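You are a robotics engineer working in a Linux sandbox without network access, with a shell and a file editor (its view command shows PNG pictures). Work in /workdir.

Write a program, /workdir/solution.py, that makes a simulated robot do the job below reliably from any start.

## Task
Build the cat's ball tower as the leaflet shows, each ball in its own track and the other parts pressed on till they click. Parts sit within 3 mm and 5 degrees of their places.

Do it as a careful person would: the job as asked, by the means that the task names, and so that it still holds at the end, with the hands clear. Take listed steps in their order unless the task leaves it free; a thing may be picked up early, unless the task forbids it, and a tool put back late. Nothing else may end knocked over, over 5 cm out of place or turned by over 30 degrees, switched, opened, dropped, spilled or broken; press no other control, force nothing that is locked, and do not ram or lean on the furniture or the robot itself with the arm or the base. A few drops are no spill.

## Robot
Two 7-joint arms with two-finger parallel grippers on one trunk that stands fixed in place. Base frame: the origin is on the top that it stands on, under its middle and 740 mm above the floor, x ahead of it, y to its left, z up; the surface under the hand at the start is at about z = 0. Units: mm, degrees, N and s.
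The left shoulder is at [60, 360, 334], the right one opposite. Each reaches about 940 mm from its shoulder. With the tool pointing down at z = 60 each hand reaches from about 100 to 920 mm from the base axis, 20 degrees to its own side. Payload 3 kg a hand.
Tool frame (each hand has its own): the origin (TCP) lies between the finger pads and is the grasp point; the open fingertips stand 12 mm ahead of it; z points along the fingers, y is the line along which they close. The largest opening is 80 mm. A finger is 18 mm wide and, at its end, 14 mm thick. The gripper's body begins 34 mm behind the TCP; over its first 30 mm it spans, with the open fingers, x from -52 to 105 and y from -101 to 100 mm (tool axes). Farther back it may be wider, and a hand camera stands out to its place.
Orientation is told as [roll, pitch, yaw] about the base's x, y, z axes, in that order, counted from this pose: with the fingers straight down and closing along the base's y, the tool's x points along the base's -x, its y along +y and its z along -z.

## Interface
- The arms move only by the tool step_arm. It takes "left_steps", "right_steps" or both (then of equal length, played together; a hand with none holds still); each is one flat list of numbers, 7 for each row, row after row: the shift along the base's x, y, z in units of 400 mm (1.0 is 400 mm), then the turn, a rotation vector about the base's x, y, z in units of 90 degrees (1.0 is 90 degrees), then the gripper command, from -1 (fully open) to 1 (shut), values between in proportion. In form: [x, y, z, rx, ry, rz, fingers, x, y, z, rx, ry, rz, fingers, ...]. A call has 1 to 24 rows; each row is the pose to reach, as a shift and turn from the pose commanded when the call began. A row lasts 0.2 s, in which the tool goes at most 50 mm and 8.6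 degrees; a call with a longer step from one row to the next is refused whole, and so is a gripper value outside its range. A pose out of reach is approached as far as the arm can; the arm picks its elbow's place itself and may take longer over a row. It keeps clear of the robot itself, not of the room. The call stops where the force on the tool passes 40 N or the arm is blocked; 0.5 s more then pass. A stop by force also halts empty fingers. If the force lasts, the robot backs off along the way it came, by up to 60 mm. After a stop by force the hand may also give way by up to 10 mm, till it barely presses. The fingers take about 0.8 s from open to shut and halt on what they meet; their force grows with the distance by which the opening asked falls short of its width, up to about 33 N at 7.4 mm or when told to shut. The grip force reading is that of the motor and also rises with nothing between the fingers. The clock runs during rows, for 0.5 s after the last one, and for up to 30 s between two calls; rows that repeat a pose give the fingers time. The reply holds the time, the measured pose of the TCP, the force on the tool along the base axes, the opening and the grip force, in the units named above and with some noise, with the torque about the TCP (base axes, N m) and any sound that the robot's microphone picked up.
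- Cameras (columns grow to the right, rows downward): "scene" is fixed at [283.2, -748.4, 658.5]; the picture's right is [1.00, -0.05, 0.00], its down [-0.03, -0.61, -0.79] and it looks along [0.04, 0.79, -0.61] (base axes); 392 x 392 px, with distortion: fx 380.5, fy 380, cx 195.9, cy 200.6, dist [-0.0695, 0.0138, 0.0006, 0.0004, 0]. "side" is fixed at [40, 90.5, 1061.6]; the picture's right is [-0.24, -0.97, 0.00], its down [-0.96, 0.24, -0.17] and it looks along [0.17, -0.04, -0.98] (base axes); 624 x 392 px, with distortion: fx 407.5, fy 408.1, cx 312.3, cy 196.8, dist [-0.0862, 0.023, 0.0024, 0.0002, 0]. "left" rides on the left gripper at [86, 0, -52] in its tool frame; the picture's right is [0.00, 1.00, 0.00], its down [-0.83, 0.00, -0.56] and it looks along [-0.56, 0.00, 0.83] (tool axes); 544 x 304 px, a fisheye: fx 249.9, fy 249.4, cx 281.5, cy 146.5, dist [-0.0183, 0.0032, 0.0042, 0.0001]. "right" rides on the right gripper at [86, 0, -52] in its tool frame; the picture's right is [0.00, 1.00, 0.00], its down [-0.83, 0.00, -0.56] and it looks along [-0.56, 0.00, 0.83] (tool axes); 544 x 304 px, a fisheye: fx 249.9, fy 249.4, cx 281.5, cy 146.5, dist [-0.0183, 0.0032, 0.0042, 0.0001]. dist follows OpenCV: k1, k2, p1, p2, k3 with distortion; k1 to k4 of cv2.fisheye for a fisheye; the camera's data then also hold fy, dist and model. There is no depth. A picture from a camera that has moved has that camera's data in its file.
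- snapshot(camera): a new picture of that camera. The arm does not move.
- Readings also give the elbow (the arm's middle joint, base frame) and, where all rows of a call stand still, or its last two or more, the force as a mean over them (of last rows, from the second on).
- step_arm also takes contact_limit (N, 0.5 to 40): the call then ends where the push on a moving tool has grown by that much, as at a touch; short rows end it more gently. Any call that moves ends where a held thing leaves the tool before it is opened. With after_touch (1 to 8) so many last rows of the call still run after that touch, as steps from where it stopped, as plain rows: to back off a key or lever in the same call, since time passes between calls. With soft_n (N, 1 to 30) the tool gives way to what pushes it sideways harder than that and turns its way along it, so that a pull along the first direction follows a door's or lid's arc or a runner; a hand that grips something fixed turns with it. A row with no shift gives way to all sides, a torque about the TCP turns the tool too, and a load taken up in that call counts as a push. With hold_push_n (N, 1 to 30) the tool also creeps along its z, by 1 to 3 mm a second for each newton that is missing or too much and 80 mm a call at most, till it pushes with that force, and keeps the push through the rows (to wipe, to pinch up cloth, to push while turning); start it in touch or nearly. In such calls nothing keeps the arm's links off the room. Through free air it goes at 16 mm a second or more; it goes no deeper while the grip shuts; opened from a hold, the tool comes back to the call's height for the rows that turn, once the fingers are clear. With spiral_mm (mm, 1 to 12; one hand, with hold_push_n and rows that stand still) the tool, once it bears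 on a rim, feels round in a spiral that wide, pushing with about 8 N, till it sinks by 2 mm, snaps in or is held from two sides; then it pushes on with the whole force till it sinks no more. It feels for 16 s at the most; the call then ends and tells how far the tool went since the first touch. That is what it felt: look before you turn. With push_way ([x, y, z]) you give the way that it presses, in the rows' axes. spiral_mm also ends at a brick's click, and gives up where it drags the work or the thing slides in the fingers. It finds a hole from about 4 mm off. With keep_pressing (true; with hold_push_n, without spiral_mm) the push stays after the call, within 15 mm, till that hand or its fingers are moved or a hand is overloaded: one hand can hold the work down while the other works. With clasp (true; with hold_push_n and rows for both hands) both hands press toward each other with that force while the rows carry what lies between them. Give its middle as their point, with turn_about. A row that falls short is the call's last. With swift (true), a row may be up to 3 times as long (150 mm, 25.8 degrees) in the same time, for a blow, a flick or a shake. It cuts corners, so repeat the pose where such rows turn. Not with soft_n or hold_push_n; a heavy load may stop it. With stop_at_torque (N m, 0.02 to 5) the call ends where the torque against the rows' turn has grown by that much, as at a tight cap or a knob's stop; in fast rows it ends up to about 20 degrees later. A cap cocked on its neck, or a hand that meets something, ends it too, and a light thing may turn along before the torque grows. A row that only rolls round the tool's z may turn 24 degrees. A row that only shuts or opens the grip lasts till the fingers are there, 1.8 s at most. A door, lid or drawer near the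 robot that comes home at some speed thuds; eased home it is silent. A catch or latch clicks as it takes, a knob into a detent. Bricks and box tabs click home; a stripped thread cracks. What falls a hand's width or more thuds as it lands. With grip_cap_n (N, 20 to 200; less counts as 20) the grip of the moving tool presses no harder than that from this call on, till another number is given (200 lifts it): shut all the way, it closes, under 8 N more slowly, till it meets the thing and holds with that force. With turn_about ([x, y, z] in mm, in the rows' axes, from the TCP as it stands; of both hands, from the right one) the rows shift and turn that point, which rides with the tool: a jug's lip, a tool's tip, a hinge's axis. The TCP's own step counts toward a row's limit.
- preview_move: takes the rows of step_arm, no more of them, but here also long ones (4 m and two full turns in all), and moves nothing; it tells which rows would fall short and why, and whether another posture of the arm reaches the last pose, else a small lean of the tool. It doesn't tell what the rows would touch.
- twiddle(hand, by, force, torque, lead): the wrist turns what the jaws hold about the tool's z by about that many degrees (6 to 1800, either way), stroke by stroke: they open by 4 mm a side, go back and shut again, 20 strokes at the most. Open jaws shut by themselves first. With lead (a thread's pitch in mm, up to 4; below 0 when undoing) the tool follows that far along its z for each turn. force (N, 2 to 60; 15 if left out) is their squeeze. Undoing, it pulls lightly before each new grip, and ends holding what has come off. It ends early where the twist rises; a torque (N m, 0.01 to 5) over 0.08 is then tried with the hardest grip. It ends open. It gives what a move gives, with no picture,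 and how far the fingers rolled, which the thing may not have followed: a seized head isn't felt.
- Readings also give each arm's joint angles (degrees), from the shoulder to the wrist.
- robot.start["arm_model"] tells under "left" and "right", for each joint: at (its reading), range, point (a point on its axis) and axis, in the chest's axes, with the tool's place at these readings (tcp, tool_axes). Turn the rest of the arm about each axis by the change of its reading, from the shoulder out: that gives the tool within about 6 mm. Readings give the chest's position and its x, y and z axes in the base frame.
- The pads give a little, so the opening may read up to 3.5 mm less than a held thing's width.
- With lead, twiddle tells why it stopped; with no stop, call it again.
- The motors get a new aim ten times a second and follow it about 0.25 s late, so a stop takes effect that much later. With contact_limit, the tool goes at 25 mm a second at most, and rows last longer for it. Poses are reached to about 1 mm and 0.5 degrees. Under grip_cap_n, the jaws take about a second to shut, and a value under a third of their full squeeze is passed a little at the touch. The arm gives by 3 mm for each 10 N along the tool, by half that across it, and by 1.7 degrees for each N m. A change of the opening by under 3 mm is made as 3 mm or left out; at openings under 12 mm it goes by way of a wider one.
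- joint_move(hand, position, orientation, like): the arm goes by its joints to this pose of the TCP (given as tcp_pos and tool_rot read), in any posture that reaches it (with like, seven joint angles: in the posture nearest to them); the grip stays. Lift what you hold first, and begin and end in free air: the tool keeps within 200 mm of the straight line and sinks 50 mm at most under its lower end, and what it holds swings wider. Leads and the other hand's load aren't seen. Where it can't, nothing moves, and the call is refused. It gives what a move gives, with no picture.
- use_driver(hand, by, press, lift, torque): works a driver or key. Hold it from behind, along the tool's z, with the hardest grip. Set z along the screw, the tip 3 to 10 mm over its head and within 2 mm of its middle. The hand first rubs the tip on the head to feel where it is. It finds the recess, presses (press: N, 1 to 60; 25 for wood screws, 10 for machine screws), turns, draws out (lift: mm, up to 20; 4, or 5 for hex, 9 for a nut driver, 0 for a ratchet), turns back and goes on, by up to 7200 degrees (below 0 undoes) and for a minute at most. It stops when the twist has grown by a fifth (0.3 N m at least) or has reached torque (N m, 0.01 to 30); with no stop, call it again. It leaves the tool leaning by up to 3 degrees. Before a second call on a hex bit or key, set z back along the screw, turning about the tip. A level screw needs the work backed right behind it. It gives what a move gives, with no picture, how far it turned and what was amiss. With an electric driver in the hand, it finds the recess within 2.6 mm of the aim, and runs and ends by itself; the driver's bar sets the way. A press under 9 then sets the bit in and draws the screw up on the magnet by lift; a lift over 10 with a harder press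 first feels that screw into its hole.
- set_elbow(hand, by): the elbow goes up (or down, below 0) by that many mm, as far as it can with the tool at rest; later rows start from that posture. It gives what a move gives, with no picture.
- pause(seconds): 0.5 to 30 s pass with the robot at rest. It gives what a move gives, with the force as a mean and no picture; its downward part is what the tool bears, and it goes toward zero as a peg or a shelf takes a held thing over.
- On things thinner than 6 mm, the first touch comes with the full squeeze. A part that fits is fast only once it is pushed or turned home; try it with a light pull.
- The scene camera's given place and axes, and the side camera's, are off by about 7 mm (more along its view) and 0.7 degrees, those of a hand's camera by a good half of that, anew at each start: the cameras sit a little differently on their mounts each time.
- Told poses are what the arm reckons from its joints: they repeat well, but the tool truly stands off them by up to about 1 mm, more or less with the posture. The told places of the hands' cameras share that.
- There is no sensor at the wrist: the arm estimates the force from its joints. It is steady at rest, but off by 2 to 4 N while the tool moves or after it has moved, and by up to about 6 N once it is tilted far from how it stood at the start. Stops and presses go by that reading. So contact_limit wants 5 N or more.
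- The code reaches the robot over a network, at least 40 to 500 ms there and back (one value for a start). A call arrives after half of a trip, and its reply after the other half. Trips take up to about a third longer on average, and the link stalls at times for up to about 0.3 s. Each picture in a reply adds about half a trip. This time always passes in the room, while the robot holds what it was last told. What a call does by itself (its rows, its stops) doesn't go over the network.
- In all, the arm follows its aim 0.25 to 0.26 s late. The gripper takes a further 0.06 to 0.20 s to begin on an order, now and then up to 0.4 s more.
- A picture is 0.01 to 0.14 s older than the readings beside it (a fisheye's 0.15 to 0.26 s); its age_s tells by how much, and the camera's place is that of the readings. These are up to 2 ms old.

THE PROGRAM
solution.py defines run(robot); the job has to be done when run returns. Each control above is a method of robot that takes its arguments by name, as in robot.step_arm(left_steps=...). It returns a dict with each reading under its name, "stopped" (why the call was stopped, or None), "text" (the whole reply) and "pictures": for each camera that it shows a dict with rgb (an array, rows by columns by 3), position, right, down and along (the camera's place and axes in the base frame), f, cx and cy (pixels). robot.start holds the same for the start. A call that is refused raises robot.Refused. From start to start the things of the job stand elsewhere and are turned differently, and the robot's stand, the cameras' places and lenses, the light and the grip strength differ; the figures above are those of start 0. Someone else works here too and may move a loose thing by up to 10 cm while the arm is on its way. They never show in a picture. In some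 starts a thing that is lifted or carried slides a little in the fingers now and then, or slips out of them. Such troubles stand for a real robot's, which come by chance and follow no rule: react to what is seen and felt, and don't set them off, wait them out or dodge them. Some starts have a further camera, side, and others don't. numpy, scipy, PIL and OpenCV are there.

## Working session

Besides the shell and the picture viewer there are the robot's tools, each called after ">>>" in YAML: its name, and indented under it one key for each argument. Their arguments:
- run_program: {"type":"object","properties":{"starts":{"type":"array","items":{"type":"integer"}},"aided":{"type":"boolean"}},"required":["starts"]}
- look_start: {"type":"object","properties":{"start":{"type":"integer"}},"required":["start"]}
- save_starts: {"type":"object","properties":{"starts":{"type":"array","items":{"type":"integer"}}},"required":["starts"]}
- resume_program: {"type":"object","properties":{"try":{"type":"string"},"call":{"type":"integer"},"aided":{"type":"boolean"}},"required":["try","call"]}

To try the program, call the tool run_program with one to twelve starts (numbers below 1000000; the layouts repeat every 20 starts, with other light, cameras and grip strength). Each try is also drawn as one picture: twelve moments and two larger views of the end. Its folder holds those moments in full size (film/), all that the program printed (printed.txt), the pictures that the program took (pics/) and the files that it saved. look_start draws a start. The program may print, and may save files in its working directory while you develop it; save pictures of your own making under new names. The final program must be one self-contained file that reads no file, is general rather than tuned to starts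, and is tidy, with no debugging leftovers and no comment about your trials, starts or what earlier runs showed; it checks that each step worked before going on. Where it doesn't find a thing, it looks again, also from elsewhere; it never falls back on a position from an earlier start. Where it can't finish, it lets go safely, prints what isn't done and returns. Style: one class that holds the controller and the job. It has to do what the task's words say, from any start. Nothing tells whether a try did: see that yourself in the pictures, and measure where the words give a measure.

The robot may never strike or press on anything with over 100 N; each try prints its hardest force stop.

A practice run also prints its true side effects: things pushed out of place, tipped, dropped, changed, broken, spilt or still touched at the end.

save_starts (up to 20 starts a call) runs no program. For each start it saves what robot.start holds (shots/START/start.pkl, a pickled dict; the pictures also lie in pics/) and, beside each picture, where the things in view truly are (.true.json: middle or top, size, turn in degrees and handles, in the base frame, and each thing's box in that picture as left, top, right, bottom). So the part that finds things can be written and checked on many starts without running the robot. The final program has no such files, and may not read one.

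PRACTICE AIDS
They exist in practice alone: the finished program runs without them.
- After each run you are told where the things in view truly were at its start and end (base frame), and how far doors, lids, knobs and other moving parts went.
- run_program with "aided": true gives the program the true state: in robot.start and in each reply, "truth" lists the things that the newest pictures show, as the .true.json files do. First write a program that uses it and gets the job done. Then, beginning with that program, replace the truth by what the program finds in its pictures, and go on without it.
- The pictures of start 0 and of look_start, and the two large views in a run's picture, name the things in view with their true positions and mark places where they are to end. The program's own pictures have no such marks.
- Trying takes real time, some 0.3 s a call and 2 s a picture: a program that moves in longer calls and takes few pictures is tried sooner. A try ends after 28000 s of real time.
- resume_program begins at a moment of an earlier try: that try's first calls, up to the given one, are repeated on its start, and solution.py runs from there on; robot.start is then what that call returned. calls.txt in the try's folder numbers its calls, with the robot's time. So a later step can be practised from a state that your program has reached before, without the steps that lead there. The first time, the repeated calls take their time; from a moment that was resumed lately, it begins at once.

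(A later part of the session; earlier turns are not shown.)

```bash
cd /workdir && cat src/e_job.py
```

```text
    # ------------------------------------------------------------------ taking parts

    def grasps(self, hand, name, place):
        """Poses for gripping a standing part, the best first, with their costs."""
        height, width, opening, pitches = GRIPS[name]
        rated = []
        for yaw, pitch in self.attitudes(hand, place, pitches):
            pose = np.r_[place[:3], yaw, pitch]
            offset = self.axes(pose) @ [min(pitch / 10, 4.5), 0, -height] if name in SPHERES else height * UP[:3]
            pose[:3] += offset
            cost = self.strain(hand, pose)
            if len(rated) >= 30 and cost > sorted(each[0] for each in rated)[29]:
                break
            room = min(self.clearance(hand, pose + rise * UP, gap, (name,))
                       for rise, gap in ((0, width), (0, opening), (30, opening), (65, opening)))
            cost += 3 * self.lean_left(place, pose) * (name == "pompom")
            cost += sum(25 for snag in self.snags if abs((snag - pose[:3]) @ self.axes(pose)[:, 0]) < 16)
            if room > 2:
                rated.append((cost + 2.5 * max(14 - room, 0) + 0.6 * max(15 - self.cloth_gap(pose), 0), pose, room))
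        return sorted(rated, key=lambda each: each[0])

    def reach_for(self, name):
        """Brings a hand high over a loose part. Returns the hand and its gripping pose, counted from the part."""
        place = self.at[name]
        nearer = "left" if place[1] > 0 else "right"
        for hand in (nearer, OTHER[nearer]):
            self.make_room(hand)
            grasps = self.grasps(hand, name, place)
            if not grasps:
                continue
            if name in WIDE and self.measured_by != hand:
                self.view_tower(hand)
            self.jaws(hand, 80)
            try:
                above = self.approach(hand, [pose + 105 * UP for _, pose, _ in grasps], beyond=(-50, -105))
                return hand, above - 105 * UP - np.r_[place[:3], 0, 0]
            except RuntimeError as trouble:
                print(f"reaching for the {name} part: {trouble}")
        self.search(name, LOOSE[name])
        raise RuntimeError(f"there is no room to grip the {name} part")

    def close_in(self, hand, name, to_grip):
        """Measures a loose part from high and from close above. Returns the pose for gripping it."""
        height, _, opening, _ = GRIPS[name]
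        views = [self.look(hand)]
        seen = self.spot(views[0], name, LOOSE[name])
        if seen is None:
            self.search(name, LOOSE[name])
            raise RuntimeError(f"the {name} part wasn't where it was expected")
        moved = np.linalg.norm(seen[:2] - self.at[name][:2])
        self.at[name], grip = seen, np.r_[seen[:3], 0, 0] + to_grip
        if moved > 15 or self.clearance(hand, grip, opening, (name,)) < 1:
            raise RuntimeError(f"the {name} part has moved")
        self.glide(hand, grip + (HEIGHT[name] - height + 24) * UP, 20)
        views.append(self.look(hand))
        place = self.confirm(views, name, seen, (5, 5, 0.7 if name == "stalk" else 2, 0.05, 0.05), (4, 2, 2), 0.6)
        if place is None:
            self.shift(hand, 50, 20)
            raise RuntimeError(f"the {name} part has moved")
        self.at[name] = place
        return np.r_[place[:3], 0, 0] + to_grip

    def fetch(self, name):
        """Finds a loose part, grips it and lifts it."""
        if name not in self.at:
            self.search(name, LOOSE[name])
        height, width, opening, _ = GRIPS[name]
        clear = HEIGHT[name] - height + 44
        hand, to_grip = self.reach_for(name)
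        grip = self.close_in(hand, name, to_grip)
        self.jaws(hand, opening)
        if self.glide(hand, grip + 8 * UP, 4, touch=8) or self.glide(hand, grip, 2, touch=8):
            if self.pose(hand)[2] > grip[2] + 1.5:
                self.avoid_fingertips(hand)
                self.shift(hand, clear)
                raise RuntimeError(f"the hand met something beside the {name} part")
            self.shift(hand, 1.5)
        if name == "pompom":  # felt is only held lightly
            self.jaws(hand, width)
            self.stay(hand, 8)
        else:
            self.jaws(hand, 0)
        if abs(self.reading(hand, "grip_width") - width) > 5:
            self.jaws(hand, opening)
            self.shift(hand, clear)
            raise RuntimeError(f"the {name} part isn't between the fingers")
        self.home, self.snags = self.at[name], []
        place, across = self.home.copy(), self.measured_axes(hand)[:, 1]
        place[:3] -= across * np.dot(place[:3] - self.reading(hand, "tcp_pos"), across)
        self.hold(hand, name, place)
        self.shift(hand, 24)

    def avoid_fingertips(self, hand):
        """Marks where the fingertips stand as taken."""
        for side in (-1, 1):
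            tip = [0, side * (self.opening[hand] / 2 + 7), 12]
            self.snags.append(self.reading(hand, "tcp_pos") + self.measured_axes(hand) @ tip)

    def check_grip(self, view):
        """Measures how the part now sits in the hand."""
        hand, name = self.load["hand"], self.load["name"]
        slack = (1, 1, 0.7, 2, 2) if name == "stalk" else (1.5, 1.5, 1, 0.05, 0.05)
        place = self.confirm([view], name, self.at[name], slack, (5, 3, 2), 0.6)
        if place is None or np.linalg.norm(place[:3] - self.at[name][:3]) > 1.5:
            slide, lean = (6, 0.05) if name in SPHERES else (2, 8) if name == "stalk" else (6, 5)
            slid = self.confirm([view], name, self.at[name], (slide,) * 3 + (lean,) * 2, (24, 16, 8, 4, 2), 0.6)
            place = place if slid is None else slid
        if place is not None:
            self.hold(hand, name, place)
        elif name == "pompom" and not self.filled(view, name, self.at[name]):
            self.lose_load()

    def release(self, opening, rise):
        """Lets the held part go and draws the hand up."""
        hand = self.load["hand"]
        self.load = None
        self.jaws(hand, opening)
        self.shift(hand, rise)

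    def upright_pitch(self, axis=None):
        """The workable pitch that brings the held part, or an axis in the tool's frame, nearest to upright."""
        axis = self.load["axis"] if axis is None else axis
        return np.clip(np.degrees(np.arctan2(axis[0], -axis[2])), -8, 56)

    def lean_left(self, place, pose):
        """How far a part that is gripped from a pose would still lean at that pitch."""
        axis = self.tilt(place)[:, 2] @ self.axes(pose)
        return np.degrees(np.arccos(np.clip(self.axes([0, 0, 0, 0, self.upright_pitch(axis)])[2] @ axis, -1, 1)))

    def set_down(self, place):
        """Sets the held part down at a place."""
        hand, name = self.load["hand"], self.load["name"]
        goals = [self.bringing(place, *pair) for pair in self.attitudes(hand, place, (self.upright_pitch(),))]
        goals = [goal for goal in goals if self.clearance(hand, goal, GRIPS[name][2]) > 1] or goals
        goal = self.approach(hand, [goal + 30 * UP for goal in goals], beyond=(-30,)) - 30 * UP
        self.check_grip(self.look(hand))
        self.glide(hand, self.bringing(place, *goal[3:]) + 8 * UP, 4, touch=6)
        self.glide(hand, self.bringing(place, *goal[3:]), 1.5, touch=6)
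        self.release(GRIPS[name][2], 36)

    def foresee(self, step):
        """The parts' places as they will be after a step."""
        done = STEPS[:STEPS.index(step) + 1]
        scene = {name: place for name, place in self.at.items() if name not in done}
        scene.update({name: np.r_[self.at["base"][:2], SEAT[name], 0, 0] for name in done if name not in BALLS})
        return scene

    def pompom_room(self, place, step):
        """The room that a hand would have for taking the pompom from a place after a step."""
        now, self.at = self.at, {**self.foresee(step), "pompom": place}
        grasps = self.grasps("left" if place[1] > 0 else "right", "pompom", place)
        self.at = now
        return max((room for _, _, room in grasps), default=0)

    def free_places(self, near):
        """Bare places for the pompom among the parts' first places, the roomiest on the near side first."""
        ground = np.dstack([self.grid, np.full(self.rims.shape, LOOSE["pompom"])])
        room = np.min([2 * self.rims, self.heaps - 60, self.leaflet_gap(ground) - 60, self.stand_gap(ground) - 90] + [
            self.part_gap(ground, name, place) - 50 * (name in self.built)
            for name, place in self.at.items() if name != "pompom"], axis=0)
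        area = cv2.convexHull(np.rint((self.first_places - self.grid[0, 0]) / CELL).astype(np.int32)[:, ::-1])
        room *= cv2.fillConvexPoly(np.zeros(room.shape), area, 1)
        peaks = (room >= cv2.dilate(room, np.ones((15, 15)))) & (room > 35)
        places = [np.r_[point, 0, 0] for point in ground[peaks][np.argsort(-room[peaks])[:12]]]
        return sorted(places, key=lambda place: place[1] * np.sign(near[1]) < -100)

    def rescue_pompom(self, step):
        """Moves the pompom aside if a step would leave no room to take it."""
        if "pompom" not in self.at:
            return
        now = self.at["pompom"] if self.load is None else self.home
        room = self.pompom_room(now, step)
        if room > 6:
            return
        place = next((place for needed in (10, room + 3) for place in self.free_places(now)
                      if self.pompom_room(place, "stalk") > needed), None)
        if place is not None:
            if self.load is None:
                self.fetch("pompom")
            self.make_room(self.load["hand"])
            self.set_down(place - 2.5 * UP)

    def hole_in(self, view):
        """The direction from the pompom's centre to its dark hole, or None if the view doesn't show that."""
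        place = self.confirm([view], "pompom", self.at["pompom"], (4, 4, 4, 0.05, 0.05), needed=0.5)
        if place is None:
            return None
        ways = self.box_cloud(np.array([[-1, 1] * 3]), 0.07)
        ways /= np.linalg.norm(ways, axis=1, keepdims=True)
        sight = self.eye(view) - place[:3]
        ways = ways[ways @ sight > 0.45 * np.linalg.norm(sight)]
        ways = ways[self.unhidden(view, place[:3] + 18 * ways, {})]
        brightness = self.sample(view["rgb"].max(2), self.project(view, place[:3] + 16 * ways))
        dark = ways[brightness < 0.22 * np.median(brightness)]
        way = dark.sum(0)
        return way / np.linalg.norm(way) if len(dark) > 5 and np.linalg.norm(way) > 0.96 * len(dark) else None

    def find_hole(self, hand):
        """Shows the held pompom to both cameras, and notes how its axis lies in the hand."""
        self.travel(hand, SHOWINGS[0])
        way = self.hole_in(self.look(hand))
        for pose in SHOWINGS:
            if way is None:
                self.travel(hand, pose)
                way = self.hole_in(self.outlook(OTHER[hand], EXAMINING))
        # If no view shows the hole, a slanting axis makes the next grip bare the hidden sides.
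        self.load["axis"] = np.sqrt([0.5, 0.5, 0]) if way is None else -way @ self.measured_axes(hand)

    def stand_pompom_up(self):
        """Sets the held pompom down on its hole. One that lay tipped is turned over in several goes."""
        for _ in range(8):
            hand = self.load["hand"]
            self.find_hole(hand)
            self.make_room(hand)
            self.unwind(hand)
            self.set_down((self.free_places(self.home) + [self.home])[0] - 2.5 * UP)
            if np.hypot(*self.at["pompom"][3:]) < 15:
                return
            self.fetch("pompom")

    # ------------------------------------------------------------------ building

    def look_again(self, hand):
        """Withdraws a laden hand and measures the tower with the other one."""
        self.park(hand)
        self.view_tower(OTHER[hand])
        self.make_room(hand)

    def seated(self, name, yaw, pitch):
        """The pose that puts the held part on its seat. A ball goes on the camera's side of the tower."""
        outward = -np.array([np.cos(np.radians(yaw)), np.sin(np.radians(yaw))])
        return self.bringing(np.r_[self.at["base"][:2] + CHANNEL.get(name, 0) * outward, SEAT[name]], yaw, pitch)

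    def hover(self, name, rise):
        """Brings the held part upright over its seat."""
        hand = self.load["hand"]
        pitch, opening, margin = (0, 40, 3) if name in BALLS else (self.upright_pitch(), GRIPS[name][2], 5)
        poses = [self.seated(name, *pair) for pair in self.attitudes(hand, self.at["base"], (pitch,))]
        poses = [pose for pose in poses if self.clearance(hand, pose, opening, self.built) > margin]
        poses.sort(key=lambda pose: self.strain(hand, pose))
        self.approach(hand, [pose + rise * UP for pose in poses], beyond=(-rise,))

    def tower_stayed(self, hand):
        """Whether the tower stands where it was measured, as the given idle hand sees it."""
        view = self.look(hand)
        for name in self.built[::-1]:
            if name in WIDE:
                place = self.confirm([view], name, self.at[name], (4, 4, 0.5, 0.05, 0.05), (4, 2))
                if place is not None:
                    return np.linalg.norm(place[:2] - self.at[name][:2]) < 4
        return False

    def line_up(self, name, rise):
        """Hovers over the seat and measures the held part and the tower there. Returns the view."""
        hand = self.load["hand"]
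        for just_measured in (False, True):
            before = self.at["base"][:2]
            self.hover(name, rise)
            view = self.look(hand)
            self.check_grip(view)
            # A wide part hides the tower from the hand that holds it.
            seen = self.tower_stayed(OTHER[hand]) if name in WIDE else self.find_tower(view)
            if not (seen or just_measured):
                self.look_again(hand)
            elif np.linalg.norm(self.at["base"][:2] - before) <= 10:
                return view
        raise RuntimeError("the tower has moved")

    def lay_ball(self, name):
        """Lays the held ball into the channel of the top track."""
        hand, track = self.load["hand"], self.top()
        self.line_up(name, 85)
        pose = self.seated(name, *self.attitude[hand])
        pose[2] = max(pose[2], SEAT[track] + SHAPES[track][0][-1, 1] + 13)
        self.glide(hand, pose + 25 * UP, 15)
        if not self.glide(hand, pose + 5 * UP, 4, touch=7):
            self.glide(hand, pose, 1.2, touch=6)
        if self.pose(hand)[2] > pose[2] + 3:
            self.shift(hand, 40)
            raise RuntimeError(f"the {name} ball met something over its track")
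        self.release(38, 30)
        self.shift(hand, 50, 20)

    def press(self, hand):
        """Pushes straight down till the part clicks, then eases off."""
        def nudge(rise):
            rows = [[0, 0, share * rise / 400, 0, 0, 0, 1 - self.opening[hand] / 40] for share in (0.5, 1, 1)]
            return self.call("step_arm", **{f"{hand}_steps": sum(rows, [])})

        aim = self.pose(hand)[2]
        for _ in range(14):
            force = self.reading(hand, "force")[2]
            if self.clicks or force > 34:
                break
            step = 3 if force < 6 else 1.5
            aim -= step
            if nudge(-step)["stopped"]:
                return
        if self.pose(hand)[2] > aim + 1.5:
            nudge(self.pose(hand)[2] - aim - 0.5)

    def press_top(self, hand, name):
        """Presses a part that lies on its seat home with the shut fingertips."""
        top = np.r_[self.at[name][:2], SEAT[name] + HEIGHT[name] + 12]
        self.jaws(hand, 0)
        pairs = [(self.attitude[hand][0], 0)] + self.attitudes(hand, top, (0,))
        above = self.approach(hand, [np.r_[top, pair] + 32 * UP for pair in pairs], beyond=(-32,))
        if self.glide(hand, above - 18 * UP, 4, touch=7) or self.glide(hand, above - 36 * UP, 1.5, touch=7):
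            if self.pose(hand)[2] < top[2] + 8:
                self.press(hand)
        self.shift(hand, 30, 8)

    def feel_for_seat(self, hand, name):
        """Lowers the held part, and dabs it down spot by spot if it meets a rim. Tells whether it sank in."""
        step, touch = (0.9, 6) if name == "stalk" else (1.2, 9)
        for aside in ASIDE:
            seat = self.seated(name, self.attitude[hand][0], self.upright_pitch()) + aside
            self.glide(hand, seat + 16 * UP, 2.5, touch=7)
            self.glide(hand, seat - 1.5 * UP, step, touch)
            height = self.at[name][2] - SEAT[name]
            if height < 6:
                return height > -4
            self.shift(hand, max(16 - height, 3), 2)
            if name == "stalk":  # a dab can swing it in the fingers
                self.check_grip(self.look(hand))
        return False

    def plug_on(self, name):
        """Sets the held track, roof or stalk on the tower and presses it home."""
        hand = self.load["hand"]
        self.line_up(name, 34)
        self.clicks = 0
        if not self.feel_for_seat(hand, name):
            self.shift(hand, 30)
            self.look_again(hand)
            raise RuntimeError(f"the {name} part didn't find its seat")
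        self.press(hand)
        self.at[name] = np.r_[self.at["base"][:2], SEAT[name], 0, 0]
        self.release(GRIPS[name][2] - 6, 36)
        self.shift(hand, 70, 20)

    def slip_over_tip(self, hand, seat):
        """Lowers the held pompom over the stalk's tip. Tells whether the tip went in.

        A tip that misses the hole pushes the pompom up in the fingers."""
        pose = self.bringing(seat, *self.attitude[hand])
        for rise, step in ((22, 6), (14, 2), (6.5, 1)):
            self.glide(hand, pose + rise * UP, step)
        self.check_grip(self.look(hand))
        return self.at["pompom"][2] < seat[2] + 9

    def crown(self, name):
        """Sets the held pompom on the stalk and presses it on with the fingertips."""
        hand = self.load["hand"]
        view = self.line_up(name, 45)
        tip = self.confirm([view], "stalk", self.at["stalk"], (1, 1, 0.2, 0.05, 0.05), (4, 2, 2))
        tip = self.at["stalk"] if tip is None else tip
        self.clicks = 0
        if not self.slip_over_tip(hand, np.r_[tip[:2], SEAT[name]]):
            self.shift(hand, 30)
            self.stand_pompom_up()
            raise RuntimeError("the pompom didn't find the stalk's tip")
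        self.shift(hand, SEAT[name] + 2.5 - self.at[name][2], 1)
        self.release(52, 50)
        self.press_top(hand, name)
        self.shift(hand, 30, 20)

    def near_seat(self, name):
        """Whether the part was last known to be about where it belongs."""
        if name not in self.at:
            return False
        radius = np.linalg.norm(self.at[name][:2] - self.at["base"][:2])
        return abs(radius - CHANNEL.get(name, 0)) < 9 and abs(self.at[name][2] - SEAT[name]) < 7

    def check_seat(self, hand, name):
        """Looks whether the part is in its place, and presses it again if it hasn't clicked."""
        self.jaws(hand, 80)
        for take in (lambda: self.look(hand), lambda: self.view_tower(hand), lambda: self.outlook(hand, OUTLOOKS[2])):
            view = take()
            place = self.spot(view, name, SEAT[name])
            if place is not None:
                self.at[name] = place
                if self.near_seat(name):
                    break
        else:
            self.search(name, LOOSE[name])
            raise RuntimeError(f"the {name} part isn't in its place")
        if name not in BALLS:
            for _ in range(2):
                if not self.clicks:
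                    self.press_top(hand, name)
            if not self.clicks:
                self.doubts.append(f"No click was heard from the {name} part.")
            self.at[name][2:] = SEAT[name], 0, 0
        self.built.append(name)
        if name == self.top():
            self.tower_is(self.at[name], hand)

    def add(self, name):
        """One step of the leaflet."""
        if self.load is None and not self.near_seat(name):
            self.fetch(name)
        if self.load is not None:
            self.worker = self.load["hand"]
            self.make_room(self.worker)
            (self.lay_ball if name in BALLS else self.crown if name == "pompom" else self.plug_on)(name)
        self.check_seat(self.worker, name)

    def attempt(self, what, action, *arguments, tries=8):
        """Repeats an action till it works."""
        for _ in range(tries):
            try:
                return action(*arguments)
            except self.troubles as trouble:
                print(f"{what}: {trouble}")
        raise RuntimeError(f"gave up {what}")

    def build(self):
        """The whole job. Ends with empty hands drawn back, and prints how far it got."""
        try:
            self.survey()
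            for name in STEPS:
                if name not in SPHERES:
                    self.attempt("moving the pompom aside", self.rescue_pompom, name)
                self.attempt(f"adding the {name} part", self.add, name)
        except self.troubles as trouble:
            print(trouble)
        try:
            if self.load is not None:
                self.attempt("putting a part back", self.set_down, self.home, tries=2)
            for hand in SIDE:
                self.attempt(f"clearing the {hand} hand", self.park, hand, tries=2)
        except RuntimeError as trouble:
            print(trouble)
        missing = [name for name in STEPS if name not in self.built]
        print("Not on the tower: " + ", ".join(missing) if missing else "The tower is built.", *self.doubts, sep="\n")


def run(robot):
    TowerBuilder(robot).build()
```

```bash
cd /workdir && python3 -c "
from PIL import Image
fs=['035_left','038_left','049_left','056_left','066_left','070_left']
ims=[Image.open(f'runs/047_start59/pics/{f}.png') for f in fs]
W,H=ims[0].size
m=Image.new('RGB',(2*W,3*H))
for i,im in enumerate(ims): m.paste(im,((i%2)*W,(i//2)*H))
m.save('/tmp/m59.png')
"; cat src/d_map.py
```

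```text
    # ------------------------------------------------------------------ surroundings

    def map_surroundings(self, views):
        """Maps the trays' rims, heaps of cloth and the leaflet. Tells whether the leaflet's front edge was seen."""
        rims, heaps, inspected = np.zeros((3,) + self.grid.shape[:2], bool)
        fronts = []
        for view in views:
            pixels, shown = self.plan_view(view, 4)
            covered = np.zeros(view["rgb"].shape[:2], np.uint8)
            for name, place in self.at.items():
                cloud = np.concatenate([self.rings(piece + [5, 0], 24) for piece in SHAPES[name]])
                cloud = place[:3] + np.vstack([cloud, cloud * [1, 1, 0]]) @ self.tilt(place).T
                cv2.fillConvexPoly(covered, cv2.convexHull(self.project(view, cloud).astype(np.int32)), 1)
            shown &= (self.sample(covered, pixels) == 0) & (self.stand_gap(self.grid) > 0)
            shown &= self.grid[..., 1] * SIDE[view["hand"]] > -120
            trusted = cv2.erode(shown.astype(np.uint8), np.ones((5, 5), np.uint8)) > 0
            warmth = self.sample(np.real(view["chroma"] * np.exp(1j * np.radians(40))), pixels)
            warmth = cv2.GaussianBlur(warmth, (0, 0), 1.0)
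            wood = np.percentile(warmth[shown], 65)
            forward, sideways = np.gradient(warmth)
            steep = np.hypot(forward, sideways)
            border = trusted & (steep > 0.11 * wood + 0.002) & (steep >= 0.8 * cv2.dilate(steep, np.ones((3, 3))))
            border &= cv2.erode(warmth, np.ones((5, 5))) < 0.5 * wood
            rims |= border
            inspected |= trusted
            brightness = self.sample(view["rgb"].min(2), pixels)
            pale_beyond = np.roll(brightness, -4, 0) > 1.15 * np.roll(brightness, 4, 0)
            fronts.append(self.grid[border & (-forward > 0.9 * steep) & pale_beyond & (self.grid[..., 0] > 380)])
            cold = (shown & (warmth < -0.06)).astype(np.uint8)
            heaps |= cv2.morphologyEx(cold, cv2.MORPH_OPEN, np.ones((15, 15), np.uint8)) > 0
        self.rims, self.heaps = (CELL * distance_transform_edt(~cells) if cells.any() else np.full(cells.shape, 999.0)
                                 for cells in (self.bridged(rims, inspected), heaps))
        return self.find_leaflet(np.concatenate(fronts))

    @staticmethod
    def bridged(rims, inspected):
        """Carries straight rims on through the cells that were hidden."""
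        lines = cv2.HoughLinesP(rims.astype(np.uint8), 1, np.pi / 180, 22, minLineLength=25, maxLineGap=30)
        near, result = cv2.dilate(rims.astype(np.uint8), np.ones((3, 3))) > 0, rims.copy()
        for start, end in np.reshape([] if lines is None else lines, (-1, 2, 2)):
            beyond = 15 * (end - start) / np.linalg.norm(end - start)
            ends = np.rint([start - beyond, end + beyond]).astype(int).tolist()
            line = cv2.line(np.zeros(rims.shape, np.uint8), *ends, 1) > 0
            if np.sum(line & near) > max(20, 0.55 * np.sum(line & inspected)):
                result |= line & ~inspected
        return result

    def find_leaflet(self, fronts):
        """Takes the longest straight run of these points for the leaflet's front edge."""
        best = []
        for angle in np.radians(np.arange(-20, 20.1, 1.0)):
            depth = fronts @ [np.cos(angle), np.sin(angle)]
            for edge in np.arange(380, 720, 2.0):
                on_line = np.abs(depth - edge) < 3.5
                if on_line.sum() > len(best):
                    best, line = fronts[on_line], (angle, edge)
        if len(best) < 40:
            return False
        ahead = np.array([np.cos(line[0]), np.sin(line[0])])
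        along = np.array([-ahead[1], ahead[0]])
        ends = np.percentile(best @ along, [2, 98])
        seen = np.ptp(ends) / 2
        self.leaflet = (ahead, along, line[1], ends.mean(), max(seen, LEAFLET_WIDTH - seen) + 10)
        return True

    def leaflet_gap(self, points):
        """Distance from the leaflet, which leans back from its front edge."""
        if self.leaflet is None:
            return np.full(points.shape[:-1], np.inf)
        ahead, along, edge, middle, half = self.leaflet
        face = (edge - points[..., :2] @ ahead) * np.cos(LEAFLET_LEAN) + points[..., 2] * np.sin(LEAFLET_LEAN)
        return np.max([face, np.abs(points[..., :2] @ along - middle) - half, points[..., 2] - LEAFLET_HEIGHT], axis=0)

    def map_gap(self, points, distances, height):
        """Distance from the mapped things of a height."""
        cells = np.clip(np.rint((points[:, :2] - self.grid[0, 0]) / CELL).astype(int), 0, np.array(distances.shape) - 1)
        return np.hypot(np.maximum(distances[cells[:, 0], cells[:, 1]] - 3, 0), np.maximum(points[:, 2] - height, 0))

    # ------------------------------------------------------------------ finding parts

    def filled(self, view, name, place):
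        """Whether the inside of the part's outline has the part's look."""
        _, pixels, normals = self.outline(view, name, place, self.at)
        inner = pixels - 3 * normals if name not in SPHERES else (pixels + self.project(view, place[:3])) / 2
        if name in COLOURS:
            return np.mean(self.sample(self.field(view, name), inner)) > 0.4
        return np.mean(self.sample(np.abs(view["chroma"]), inner) < 0.11) > 0.6

    def confirm(self, views, name, guess, slack=(10, 10, 3, 0.05, 0.05), reaches=(8, 4, 2, 2), needed=None):
        """The part's place near a guess, or None if the pictures don't show it there."""
        places, shares = self.fit(views, {name: guess}, {name: slack}, reaches)
        needed = needed or (0.6 if name in WIDE else 0.78)
        if shares[name] >= needed and self.filled(views[-1], name, places[name]):
            return places[name]
        return None

    def spot(self, view, name, height):
        """The part's place anywhere in the view, near the given height, or None."""
        known = [np.r_[self.at[name][:2], height, 0, 0]] if name in self.at else []
        balls = [self.at[ball][:3] for ball in BALLS if ball in self.at]
        for guess in known + self.spots(view, name, height):
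            if name == "pompom" and any(np.linalg.norm(guess[:3] - ball) < 22 for ball in balls):
                continue
            place = self.confirm([view], name, guess, (10, 10, 1 if name == "stalk" else 3, 0.05, 0.05))
            if place is not None and abs(place[2] - height) < (9 if self.mount[view["hand"]].any() else 25):
                return place
        return None

    def spot_all(self, views, names):
        """Notes the places of loose parts, each as the hand on its side sees it."""
        for name in names:
            found = [(view["hand"], self.spot(view, name, LOOSE[name])) for view in views]
            found = [(place[1] * SIDE[hand], place) for hand, place in found if place is not None]
            if found:
                self.at[name] = max(found, key=lambda each: each[0])[1]

    def outlook(self, hand, pose):
        """Takes a picture from a pose that is given for the left hand."""
        self.travel(hand, pose)
        return self.look(hand)

    def search(self, name, height):
        """Looks for a part from one high pose after the other."""
        first = "left" if self.at.pop(name, np.zeros(2))[1] > 0 else "right"
        for pose in OUTLOOKS:
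            for hand in (first, OTHER[first]):
                if not self.holds(hand):
                    self.make_room(hand)
                    place = self.spot(self.outlook(hand, pose), name, height)
                    if place is not None:
                        self.at[name] = place
                        return place
        raise RuntimeError(f"the {name} part is nowhere to be seen")

    def survey(self):
        """Finds the parts and the surroundings, and calibrates both hand cameras on the base."""
        for hand in SIDE:
            self.rise_clear(hand)
        views = {hand: self.outlook(hand, OUTLOOKS[0]) for hand in SIDE}
        self.map_surroundings(views.values())
        self.spot_all(views.values(), ("base",) + STEPS)
        if not self.map_surroundings(views.values()):
            views.update({hand + " again": self.outlook(hand, OUTLOOKS[1]) for hand in SIDE})
        for hand in ("right", "left"):
            self.attempt(f"calibrating the {hand} camera", self.calibrate, hand, views[hand])
        self.spot_all(views.values(), STEPS)
        self.first_places = np.array([place[:2] for place in self.at.values()])
        self.map_surroundings(views.values())

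    def calibrate(self, hand, overview):
        """Works out how the camera sits on its mount, from views of the base from opposite sides."""
        self.mount[hand] = np.zeros(6)
        base = self.at["base"] if "base" in self.at else self.search("base", 0)
        self.make_room(hand)
        views = []
        for yaw in (60, -80) if hand == "left" else (-60, 80):
            self.approach(hand, [np.r_[base[:2], 150, yaw + turn, pitch] for pitch in (4, 15) for turn in (0, -20, 20)])
            views.append(self.look(hand))
            seen = self.spot(views[-1], "base", 0)
            if seen is None:
                self.search("base", 0)
                raise RuntimeError("the base isn't where it was")
            if np.linalg.norm(seen[:2] - base[:2]) > 25:
                self.at["base"] = seen
                raise RuntimeError("the base has moved")
        for chosen in ([overview] + views, views):
            self.mount[hand] = np.zeros(6)
            places, shares = self.fit(chosen, {"base": base * [1, 1, 0, 0, 0]}, {"base": (30, 30, 0.2, 0.05, 0.05)},
                                      (16, 8, 4, 2, 2), calibrate=True)
            if shares["base"] > 0.7:
                self.at["base"], self.measured_by = places["base"], hand
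                return
        raise RuntimeError("the views of the base don't agree")

    def top(self):
        """The tower's highest wide part."""
        return [name for name in self.built if name in WIDE][-1]

    def tower_is(self, place, hand):
        """Notes where a hand has seen the tower's axis."""
        shift = np.r_[place[:2] - self.at["base"][:2], 0, 0, 0]
        for name in self.built:
            self.at[name] = self.at[name] + shift if name in BALLS else np.r_[place[:2], SEAT[name], 0, 0]
        self.measured_by = hand

    def find_tower(self, view):
        """Updates the tower's place from a view; tells whether the view showed it."""
        top = self.top()
        place = self.confirm([view], top, self.at[top], (10, 10, 0.5, 0.05, 0.05))
        if place is None:
            tower = {name: self.at.pop(name) for name in self.built}
            place = self.spot(view, top, SEAT[top])
            self.at.update(tower)
        if place is not None:
            self.tower_is(place, view["hand"])
        return place is not None

    def view_tower(self, hand):
        """Measures the tower from close above with a free hand. Returns the view."""
        self.make_room(hand)
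        for _ in range(4):
            before = self.at["base"][:2]
            height = SEAT[self.top()] + (150 if "stalk" not in self.built else 190)
            self.approach(hand, [np.r_[before, height, pair] for pair in self.attitudes(hand, before, (5, 20))])
            view = self.look(hand)
            if not self.find_tower(view):
                if not any(self.find_tower(self.outlook(hand, pose)) for pose in OUTLOOKS):
                    break
            elif np.linalg.norm(self.at["base"][:2] - before) < 15:
                return view
        raise RuntimeError("the tower isn't to be seen")
```

View /tmp/m59.png

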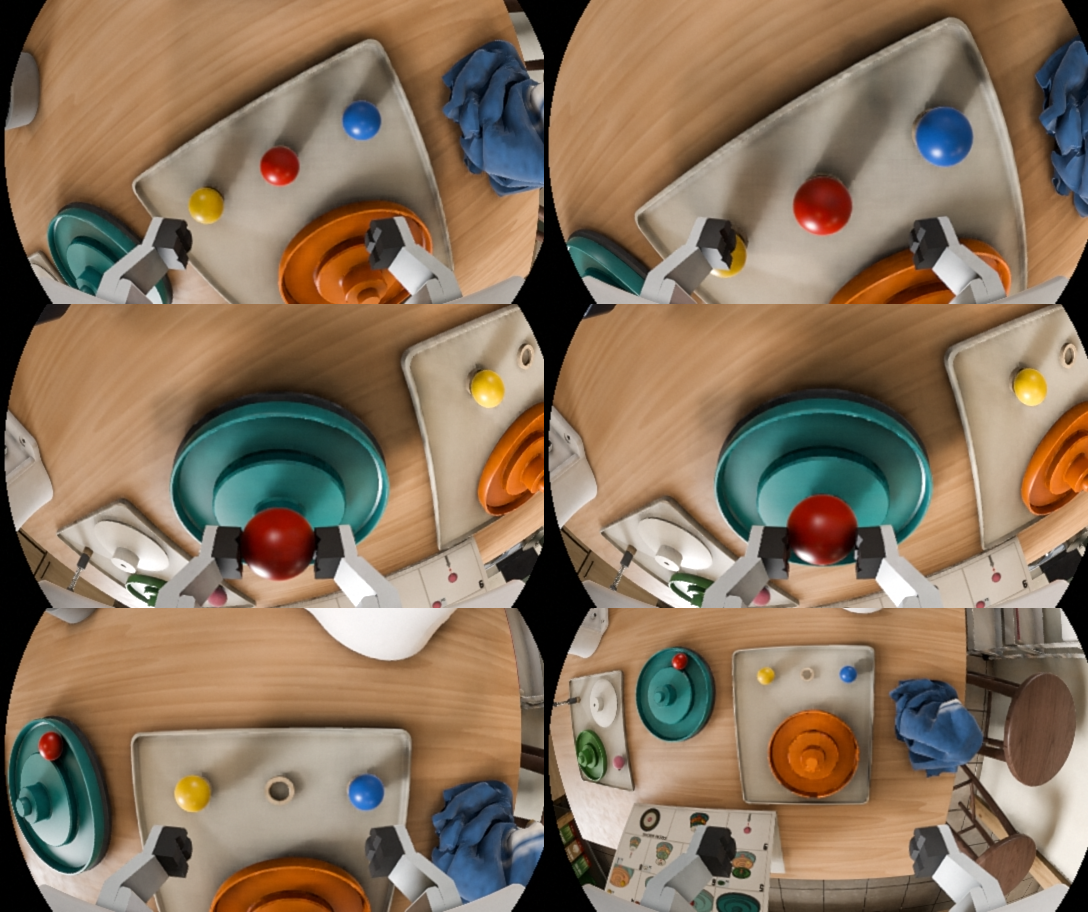

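```bash
cd /workdir && cat src/a_head.py src/b_motion.py
```

```text
"""Builds the cat's ball tower, guided by the two hand cameras.

Units are mm, degrees and N. A hand's pose is [x, y, z, yaw, pitch]; a positive pitch leans the
hand away from its camera's side. A part's place is [x, y, z, tilt about x, tilt about y] of the
middle of its foot, or of its centre if it is a ball.
"""
import cv2
import numpy as np
from scipy.ndimage import distance_transform_edt, map_coordinates
from scipy.optimize import least_squares
from scipy.spatial.transform import Rotation

SIDE = {"left": 1, "right": -1}
OTHER = {"left": "right", "right": "left"}
SHOULDER = np.array([60.0, 360.0])
UP = np.array([0.0, 0.0, 1.0, 0.0, 0.0])
CELL = 3.0
LEAFLET_WIDTH, LEAFLET_HEIGHT, LEAFLET_LEAN = 420.0, 270.0, np.radians(25)

# Each part is a stack of convex turned pieces, each piece a list of (radius, height).
ARC = np.radians(np.linspace(-90, 90, 25))
BALL = [np.c_[16 * np.cos(ARC), 16 * np.sin(ARC)]]
FELT_ARC = np.radians(np.linspace(-62.7, 90, 22))
SHAPES = {
    "base": [[(100, 13), (100, 29.7)], [(23, 26), (23, 56)], [(11, 56), (11, 68)]],
    "orange": [[(88, 0), (88, 17.6)], [(22.5, 14), (22.5, 44)], [(11, 44), (11, 56)]],
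    "green": [[(76, 0), (76, 17.6)], [(22.5, 14), (22.5, 44)], [(11, 44), (11, 56)]],
    "roof": [[(64, 5), (64, 5.8), (20, 20)], [(20, 20), (20, 36)]],
    "stalk": [[(9, 12), (9, 40)], [(7, 87), (7, 93)], [(3, 93), (3, 103)], [(4, 40), (4, 87)]],
    "pompom": [np.c_[18 * np.cos(FELT_ARC), 18 * np.sin(FELT_ARC)]],
    "red": BALL, "yellow": BALL, "blue": BALL,
}
SHAPES = {name: [np.array(piece, float) for piece in pieces] for name, pieces in SHAPES.items()}
BALLS = ("red", "yellow", "blue")
SPHERES = BALLS + ("pompom",)
WIDE = ("base", "orange", "green", "roof")
HEIGHT = {name: max(piece[-1, 1] for piece in pieces) for name, pieces in SHAPES.items()}
# Sections (radius, height) by which a part is first spotted.
SECTIONS = {
    "base": [(100, 24)], "orange": [(88, 12)], "green": [(76, 12)], "roof": [(64, 6)],
    "stalk": [(10, 22), (10, 30), (8, 91)], "pompom": [(18, 0)],
    "red": [(16, 0)], "yellow": [(16, 0)], "blue": [(16, 0)],
}
# Hue and its half width, and the saturations over which a pixel comes to count as the colour.
COLOURS = {
    "base": (180, 30, 0.07, 0.22), "green": (231, 27, 0.08, 0.22), "blue": (129, 27, 0.08, 0.22),
    "pompom": (30, 42, 0.02, 0.08), "red": (-4, 13, 0.25, 0.45), "orange": (-30, 22, 0.20, 0.32),
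    "yellow": (-70, 18, 0.12, 0.24),
}
# The leaflet's order, and each part's height when it lies loose and when it is on the tower.
STEPS = ("red", "orange", "yellow", "green", "blue", "roof", "stalk", "pompom")
LOOSE = {"base": 0, "orange": 4, "green": 4, "roof": 4, "stalk": 6, "pompom": 18, "red": 20, "yellow": 20, "blue": 20}
SEAT = {"base": 0, "orange": 56, "green": 100, "roof": 144, "stalk": 168, "pompom": 276.3,
        "red": 33, "yellow": 77, "blue": 121}
# How far from the tower's axis each ball is let go.
CHANNEL = {"red": 78.0, "yellow": 66.0, "blue": 53.5}
# Where a part is gripped (height over its origin), its width there, the opening to come with,
# and the pitches that suit it.
GRIPS = {
    "orange": (34, 44, 64, (0, 10)), "green": (34, 44, 64, (0, 10)),
    "roof": (33, 39, 58, (0, 10, 20, 30, 40)), "stalk": (91, 13, 44, (20, 30, 40, 50)),
    "pompom": (7, 33, 48, (0, 10, 20, 30, 40, 50)),
    **{ball: (7, 31, 52, (0, 10, 20, 30, 40, 45, 50, 55)) for ball in BALLS},
}
# Sideways shifts by which a part feels for its seat.
ASIDE = [np.r_[radius * np.cos(angle), radius * np.sin(angle), 0, 0, 0]
         for radius, count in ((0, 1), (1.5, 6), (2.6, 9), (3.7, 12))
         for angle in np.radians(np.linspace(0, 360, count, endpoint=False) + 20 * radius)]
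# Poses of the left hand for waiting, for looking over the table, for showing the pompom and for
# examining it; the right hand mirrors them.
PARK = (370, 450, 380, 0, 34)
OUTLOOKS = ((335, 290, 400, 0, 17), (450, 330, 400, 0, 34), (340, 130, 420, -50, 20), (420, 470, 380, 20, 34))
SHOWINGS = [(430, 30, 510, 90, pitch) for pitch in (90, 135, 45)]
EXAMINING = (430, 60, 425, 90, 115)
EASY_JOINTS = [0, -20, 0, 130, 0, 100, 0]
# Boxes (x from, x to, y from, y to, z from, z to) round the hand, in its tool frame.
HAND_BOXES = np.array([
    (-23, 23, -103, 103, -70, -34), (-32, 32, -103, 103, -112, -70), (-52, -25, -19, 19, -85, -45),
    (68, 105, -28, 28, -84, -42), (30, 70, -10, 10, -100, -62), (-50, 50, -95, 95, -160, -112),
    (-65, 65, -65, 65, -275, -160)], float)


class TowerBuilder:
    """Controller and job."""

    def __init__(self, robot):
        self.robot = robot
        self.troubles = (RuntimeError, ValueError, cv2.error, robot.Refused)
        self.readings = dict(robot.start)
        self.attitude = {hand: np.array(self.reading(hand, "tool_rot")[[2, 1]]) for hand in SIDE}
        self.opening = {hand: 80.0 for hand in SIDE}
        self.hand_cloud = self.box_cloud(HAND_BOXES, 13)
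        self.mount = {hand: np.zeros(6) for hand in SIDE}  # each camera's shift and turn off its told place
        self.grid = np.dstack(np.meshgrid(np.arange(90, 730, CELL), np.arange(-660, 660, CELL), indexing="ij"))
        self.rims = self.heaps = np.full(self.grid.shape[:2], 999.0)  # distances from trays' rims and from cloth
        self.leaflet = None
        self.at = {}  # each part's place
        self.first_places = None
        self.built = ["base"]
        self.measured_by = None  # the hand that last measured the tower
        self.load = None  # the held part and how it sits in the hand
        self.home = None  # where it was taken from
        self.worker = "left"  # the hand that brought the last part
        self.clicks = 0
        self.snags = []  # where fingertips have met something unmapped
        self.doubts = []

    # ------------------------------------------------------------------ robot

    def call(self, control, **arguments):
        reply = getattr(self.robot, control)(**arguments)
        if control != "preview_move":
            self.readings.update(reply)
        sounds = " ".join(line for line in reply["text"].splitlines() if "heard" in line)
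        self.clicks += "snap" in sounds or "click" in sounds
        return reply

    def reading(self, hand, name):
        return np.array(self.readings[f"{hand}_{name}"], float)

    def pose(self, hand):
        return np.r_[self.reading(hand, "tcp_pos"), self.attitude[hand]]

    def measured_axes(self, hand):
        return Rotation.from_euler("xyz", self.reading(hand, "tool_rot"), degrees=True).as_matrix() * [-1, 1, -1]

    def rows(self, hand, poses, most_turn=8.4):
        """The argument of step_arm or preview_move that leads a hand through poses."""
        position, axes = self.reading(hand, "tcp_pos"), self.measured_axes(hand)
        rows, turned = [], Rotation.identity()
        for pose in poses:
            turn = (Rotation.from_matrix(self.axes(pose) @ axes.T) * turned.inv()).as_rotvec(degrees=True)
            turn *= most_turn / max(np.linalg.norm(turn), most_turn)
            turned = Rotation.from_rotvec(turn, degrees=True) * turned
            rows += [*(pose[:3] - position) / 400, *turned.as_rotvec(degrees=True) / 90, 1 - self.opening[hand] / 40]
        return {f"{hand}_steps": [float(number) for number in rows]}

    def stay(self, hand, count=1):
        """Rows that move nothing but the fingers."""
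        row = [0.0] * 6 + [1 - self.opening[hand] / 40]
        self.call("step_arm", **{f"{hand}_steps": row * count})

    def jaws(self, hand, opening):
        self.opening[hand] = float(opening)
        self.stay(hand)

    def glide(self, hand, goal, step=44.0, touch=None):
        """An eased straight move with rows of at most step mm. Returns whether it ended at a touch."""
        if self.holds(hand):
            step = min(step, 30.0)
        options = {"contact_limit": touch} if touch else {}
        part = 0
        while part < 1:
            start = self.pose(hand)
            span = goal - start
            need = max(np.linalg.norm(span[:3]) / step, np.hypot(*span[3:]) / 7.8, 1e-6)
            part = min(1.0, 20 / need)
            count = int(np.ceil(need * part - 1e-9)) + (2 if step > 10 and need > 1 else 0)
            index = np.arange(1, count + 1)
            pace = np.cumsum(np.minimum(np.minimum(index, index[::-1]), 3 if step > 10 else 1))
            poses = [start + span * part * done for done in np.r_[pace, pace[-1]] / pace[-1]]
            stopped = self.call("step_arm", **self.rows(hand, poses), **options)["stopped"]
            reached = min([start] + poses, key=lambda pose: np.linalg.norm(self.axes(pose) - self.measured_axes(hand)))
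            self.attitude[hand] = (reached if stopped else poses[-1])[3:]
            self.check_load(hand)
            if stopped and "left the tool" in stopped:
                part = 0
            elif stopped and touch:
                return True
            elif stopped:
                raise RuntimeError(f"the {hand} arm was stopped: {stopped}")
            elif np.linalg.norm(self.reading(hand, "tcp_pos") - poses[-1][:3]) > 8:
                self.attitude[hand] = reached[3:]
                raise RuntimeError(f"the {hand} arm fell short")
        return False

    def shift(self, hand, rise, step=4.0):
        """A slow move straight up."""
        self.glide(hand, self.pose(hand) + rise * UP, step)

    def holds(self, hand):
        return self.load is not None and self.load["hand"] == hand

    def check_load(self, hand):
        """Follows the held part, and notices when the fingers have lost it."""
        if not self.holds(hand):
            return
        if self.reading(hand, "grip_width") < self.load["width"] - 7:
            self.lose_load()
        self.at[self.load["name"]] = self.carried(self.reading(hand, "tcp_pos"), self.measured_axes(hand))

    def lose_load(self):
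        name, self.load = self.load["name"], None
        self.at[name] = self.home
        raise RuntimeError(f"the {name} part slipped out of the fingers")

    def hold(self, hand, name, place):
        """Notes how a part sits in the hand."""
        axes = self.measured_axes(hand)
        self.load = {"hand": hand, "name": name, "width": float(self.reading(hand, "grip_width")),
                     "offset": (place[:3] - self.reading(hand, "tcp_pos")) @ axes,
                     "axis": self.tilt(place)[:, 2] @ axes}
        self.at[name] = place

    def carried(self, position, axes):
        """The held part's place for a position and axes of the tool."""
        axis = UP[:3] if self.load["name"] in BALLS else axes @ self.load["axis"]
        lean = np.degrees(np.arccos(np.clip(axis[2], -1, 1))) / max(np.hypot(axis[0], axis[1]), 1e-9)
        return np.r_[position + axes @ self.load["offset"], -axis[1] * lean, axis[0] * lean]

    def bringing(self, point, yaw, pitch):
        """The pose that puts the held part's origin at a point."""
        pose = np.r_[point[:3], yaw, pitch]
        pose[:3] -= self.axes(pose) @ self.load["offset"]
        return pose

    # ------------------------------------------------------------------ planning

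    @staticmethod
    def box_cloud(boxes, spacing):
        clouds = []
        for box in boxes:
            ticks = [np.linspace(low, high, int((high - low) / spacing) + 2) for low, high in box.reshape(3, 2)]
            points = np.stack(np.meshgrid(*ticks), -1).reshape(-1, 3)
            clouds.append(points[((points == box[::2]) | (points == box[1::2])).any(1)])
        return np.concatenate(clouds)

    def room(self, hand, points, ignore=()):
        """How far points are from everything but the table, the cloth and the ignored parts."""
        other = OTHER[hand]
        boxes = np.vstack([HAND_BOXES, self.finger_boxes(self.opening[other])])
        gaps = [self.leaflet_gap(points), self.stand_gap(points), self.map_gap(points, self.rims, 12) + 2,
                self.box_gap((points - self.reading(other, "tcp_pos")) @ self.measured_axes(other), boxes) - 30]
        for name, place in self.at.items():
            if name not in ignore and np.linalg.norm(points[:, :2] - place[:2], axis=1).min() < 170:
                gaps.append(self.part_gap(points, name, place))
        return np.min(gaps)

    def clearance(self, hand, pose, opening=None, working_on=()):
        """The room round a hand and its load. Fingers and load may touch the parts that it is working on."""
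        axes = self.axes(pose)
        held = (self.load["name"],) if self.holds(hand) else ()
        if opening is None:
            opening = self.load["width"] if held else self.opening[hand]
        body = pose[:3] + self.hand_cloud @ axes.T
        near = pose[:3] + self.box_cloud(self.finger_boxes(opening), 8) @ axes.T
        if held:
            place = self.carried(pose[:3], axes)
            cloud = np.concatenate([self.rings(piece[::1 + len(piece) // 6], 24) for piece in SHAPES[held[0]]])
            near = np.vstack([near, place[:3] + cloud @ self.tilt(place).T])
        return min(self.room(hand, body, held), self.room(hand, near, held + tuple(working_on)), body[:, 2].min() - 4)

    def cloth_gap(self, pose):
        return self.map_gap(pose[:3] + self.hand_cloud @ self.axes(pose).T, self.heaps, 130).min()

    @staticmethod
    def bearing(hand, point):
        """Direction and distance of a point from the hand's shoulder."""
        x, y = point[:2] - SHOULDER * [1, SIDE[hand]]
        return np.degrees(np.arctan2(y, x)), np.hypot(x, y)

    def strain(self, hand, pose):
        """How awkward a pose is for the arm."""
        wrist = pose[:3] - 210 * self.axes(pose)[:, 2]
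        twist = abs(pose[3] - self.bearing(hand, pose)[0] / 2)
        cramp = max(300 - self.bearing(hand, wrist)[1], 0)
        return 0.08 * twist + 0.3 * max(twist - 100, 0) + 0.12 * abs(pose[4]) + 0.3 * cramp

    def attitudes(self, hand, point, pitches, spacing=15):
        """Pairs of yaw and pitch for work at a point, the easiest first."""
        ahead = spacing * np.round(self.bearing(hand, point)[0] / spacing)
        pairs = [(ahead + turn, pitch) for turn in np.arange(-150, 151, spacing) for pitch in pitches]
        return sorted(pairs, key=lambda pair: self.strain(hand, np.r_[point[:2], 0, pair]))

    def route(self, hand, goal, *by_way_of):
        """Waypoints: straight up, across at the lowest clear height, straight down."""
        start = self.pose(hand)
        for height in np.arange(min(start[2], goal[2], 460), 470, 30):
            path = [np.r_[pose[:2], max(pose[2], height), pose[3:]] for pose in (start, *by_way_of, goal)]
            poses = self.along(path, 25, 12)
            if all(self.clearance(hand, pose) > 18 and self.cloth_gap(pose) > 10 for pose in path[:1] + poses):
                break
        return path + [goal]

    @staticmethod
    def along(waypoints, length, angle):
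        """Poses from the first waypoint on, spaced by no more than a length and an angle."""
        poses = []
        for before, pose in zip(waypoints, waypoints[1:]):
            span = pose - before
            count = 1 + int(np.linalg.norm(span[:3]) / length + np.linalg.norm(span[3:]) / angle)
            poses += list(np.linspace(before, pose, count + 1)[1:])
        return poses

    def detours(self, hand, goal):
        """Lists of poses to go by, the most direct first."""
        start = self.pose(hand)
        middle = (start + goal) / 2
        turning_late, turning_early = np.r_[goal[:3], start[3:]], np.r_[start[:3], goal[3:]]
        ahead = np.array([90, 0, 0, 0, 0])
        return [[], [middle + ahead], [turning_late], [turning_early], [start + ahead, turning_late + ahead]]

    def in_reach(self, hand, waypoints):
        poses = self.along([self.pose(hand)] + waypoints, 150, 50)
        return "short" not in self.call("preview_move", **self.rows(hand, poses[-24:], 180))["text"]

    def plan(self, hand, goals, beyond):
        """Waypoints to the first goal that the arm reaches, along with the heights beyond it, or None."""
        for chosen, kinds in ((goals, slice(2)), (goals[:8], slice(2, None))):
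            for goal in chosen:
                for detour in self.detours(hand, goal)[kinds]:
                    path = self.route(hand, goal, *detour)
                    if detour and min(self.clearance(hand, pose) for pose in self.along(path[:-1], 25, 12)) < 8:
                        continue
                    if self.in_reach(hand, path + [goal + rise * UP for rise in beyond]):
                        return path
        return None

    def approach(self, hand, goals, beyond=()):
        """Goes to the first goal that is clear and in reach. Returns that goal."""
        goals = [goal for goal in goals[:36] if self.clearance(hand, goal) >= 8]
        path = self.plan(hand, goals, beyond)
        if path is None and goals:
            self.unwind(hand)
            path = self.plan(hand, goals, beyond)
        if path is None:
            raise RuntimeError(f"the {hand} arm finds no way")
        for pose in path:
            if np.linalg.norm(pose - self.pose(hand)) > 1.5:
                self.glide(hand, pose)
        return path[-1]

    def travel(self, hand, pose):
        """Goes to a pose that is given for the left hand."""
        goal = np.multiply(pose, [1, SIDE[hand], 1, SIDE[hand], 1])
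        if np.linalg.norm(goal - self.pose(hand)) > 5:
            self.approach(hand, [goal])

    def waiting_pitch(self, hand):
        return float(self.upright_pitch()) if self.holds(hand) else PARK[4]

    def park(self, hand):
        self.travel(hand, (*PARK[:4], self.waiting_pitch(hand)))

    def rise_clear(self, hand):
        """Lifts a hand above everything on the table."""
        self.shift(hand, max(400 - self.pose(hand)[2], 0), 44)

    def unwind(self, hand):
        """Takes a hand to its waiting pose by the joints, which undoes a cramped posture of the arm."""
        self.rise_clear(hand)
        self.call("joint_move", hand=hand, position=[PARK[0], PARK[1] * SIDE[hand], 400],
                  orientation=[0, self.waiting_pitch(hand), 0], like=EASY_JOINTS)
        self.attitude[hand] = self.reading(hand, "tool_rot")[[2, 1]]
        self.check_load(hand)

    def make_room(self, hand):
        """Gets the other hand out of the way."""
        self.park(OTHER[hand])
```

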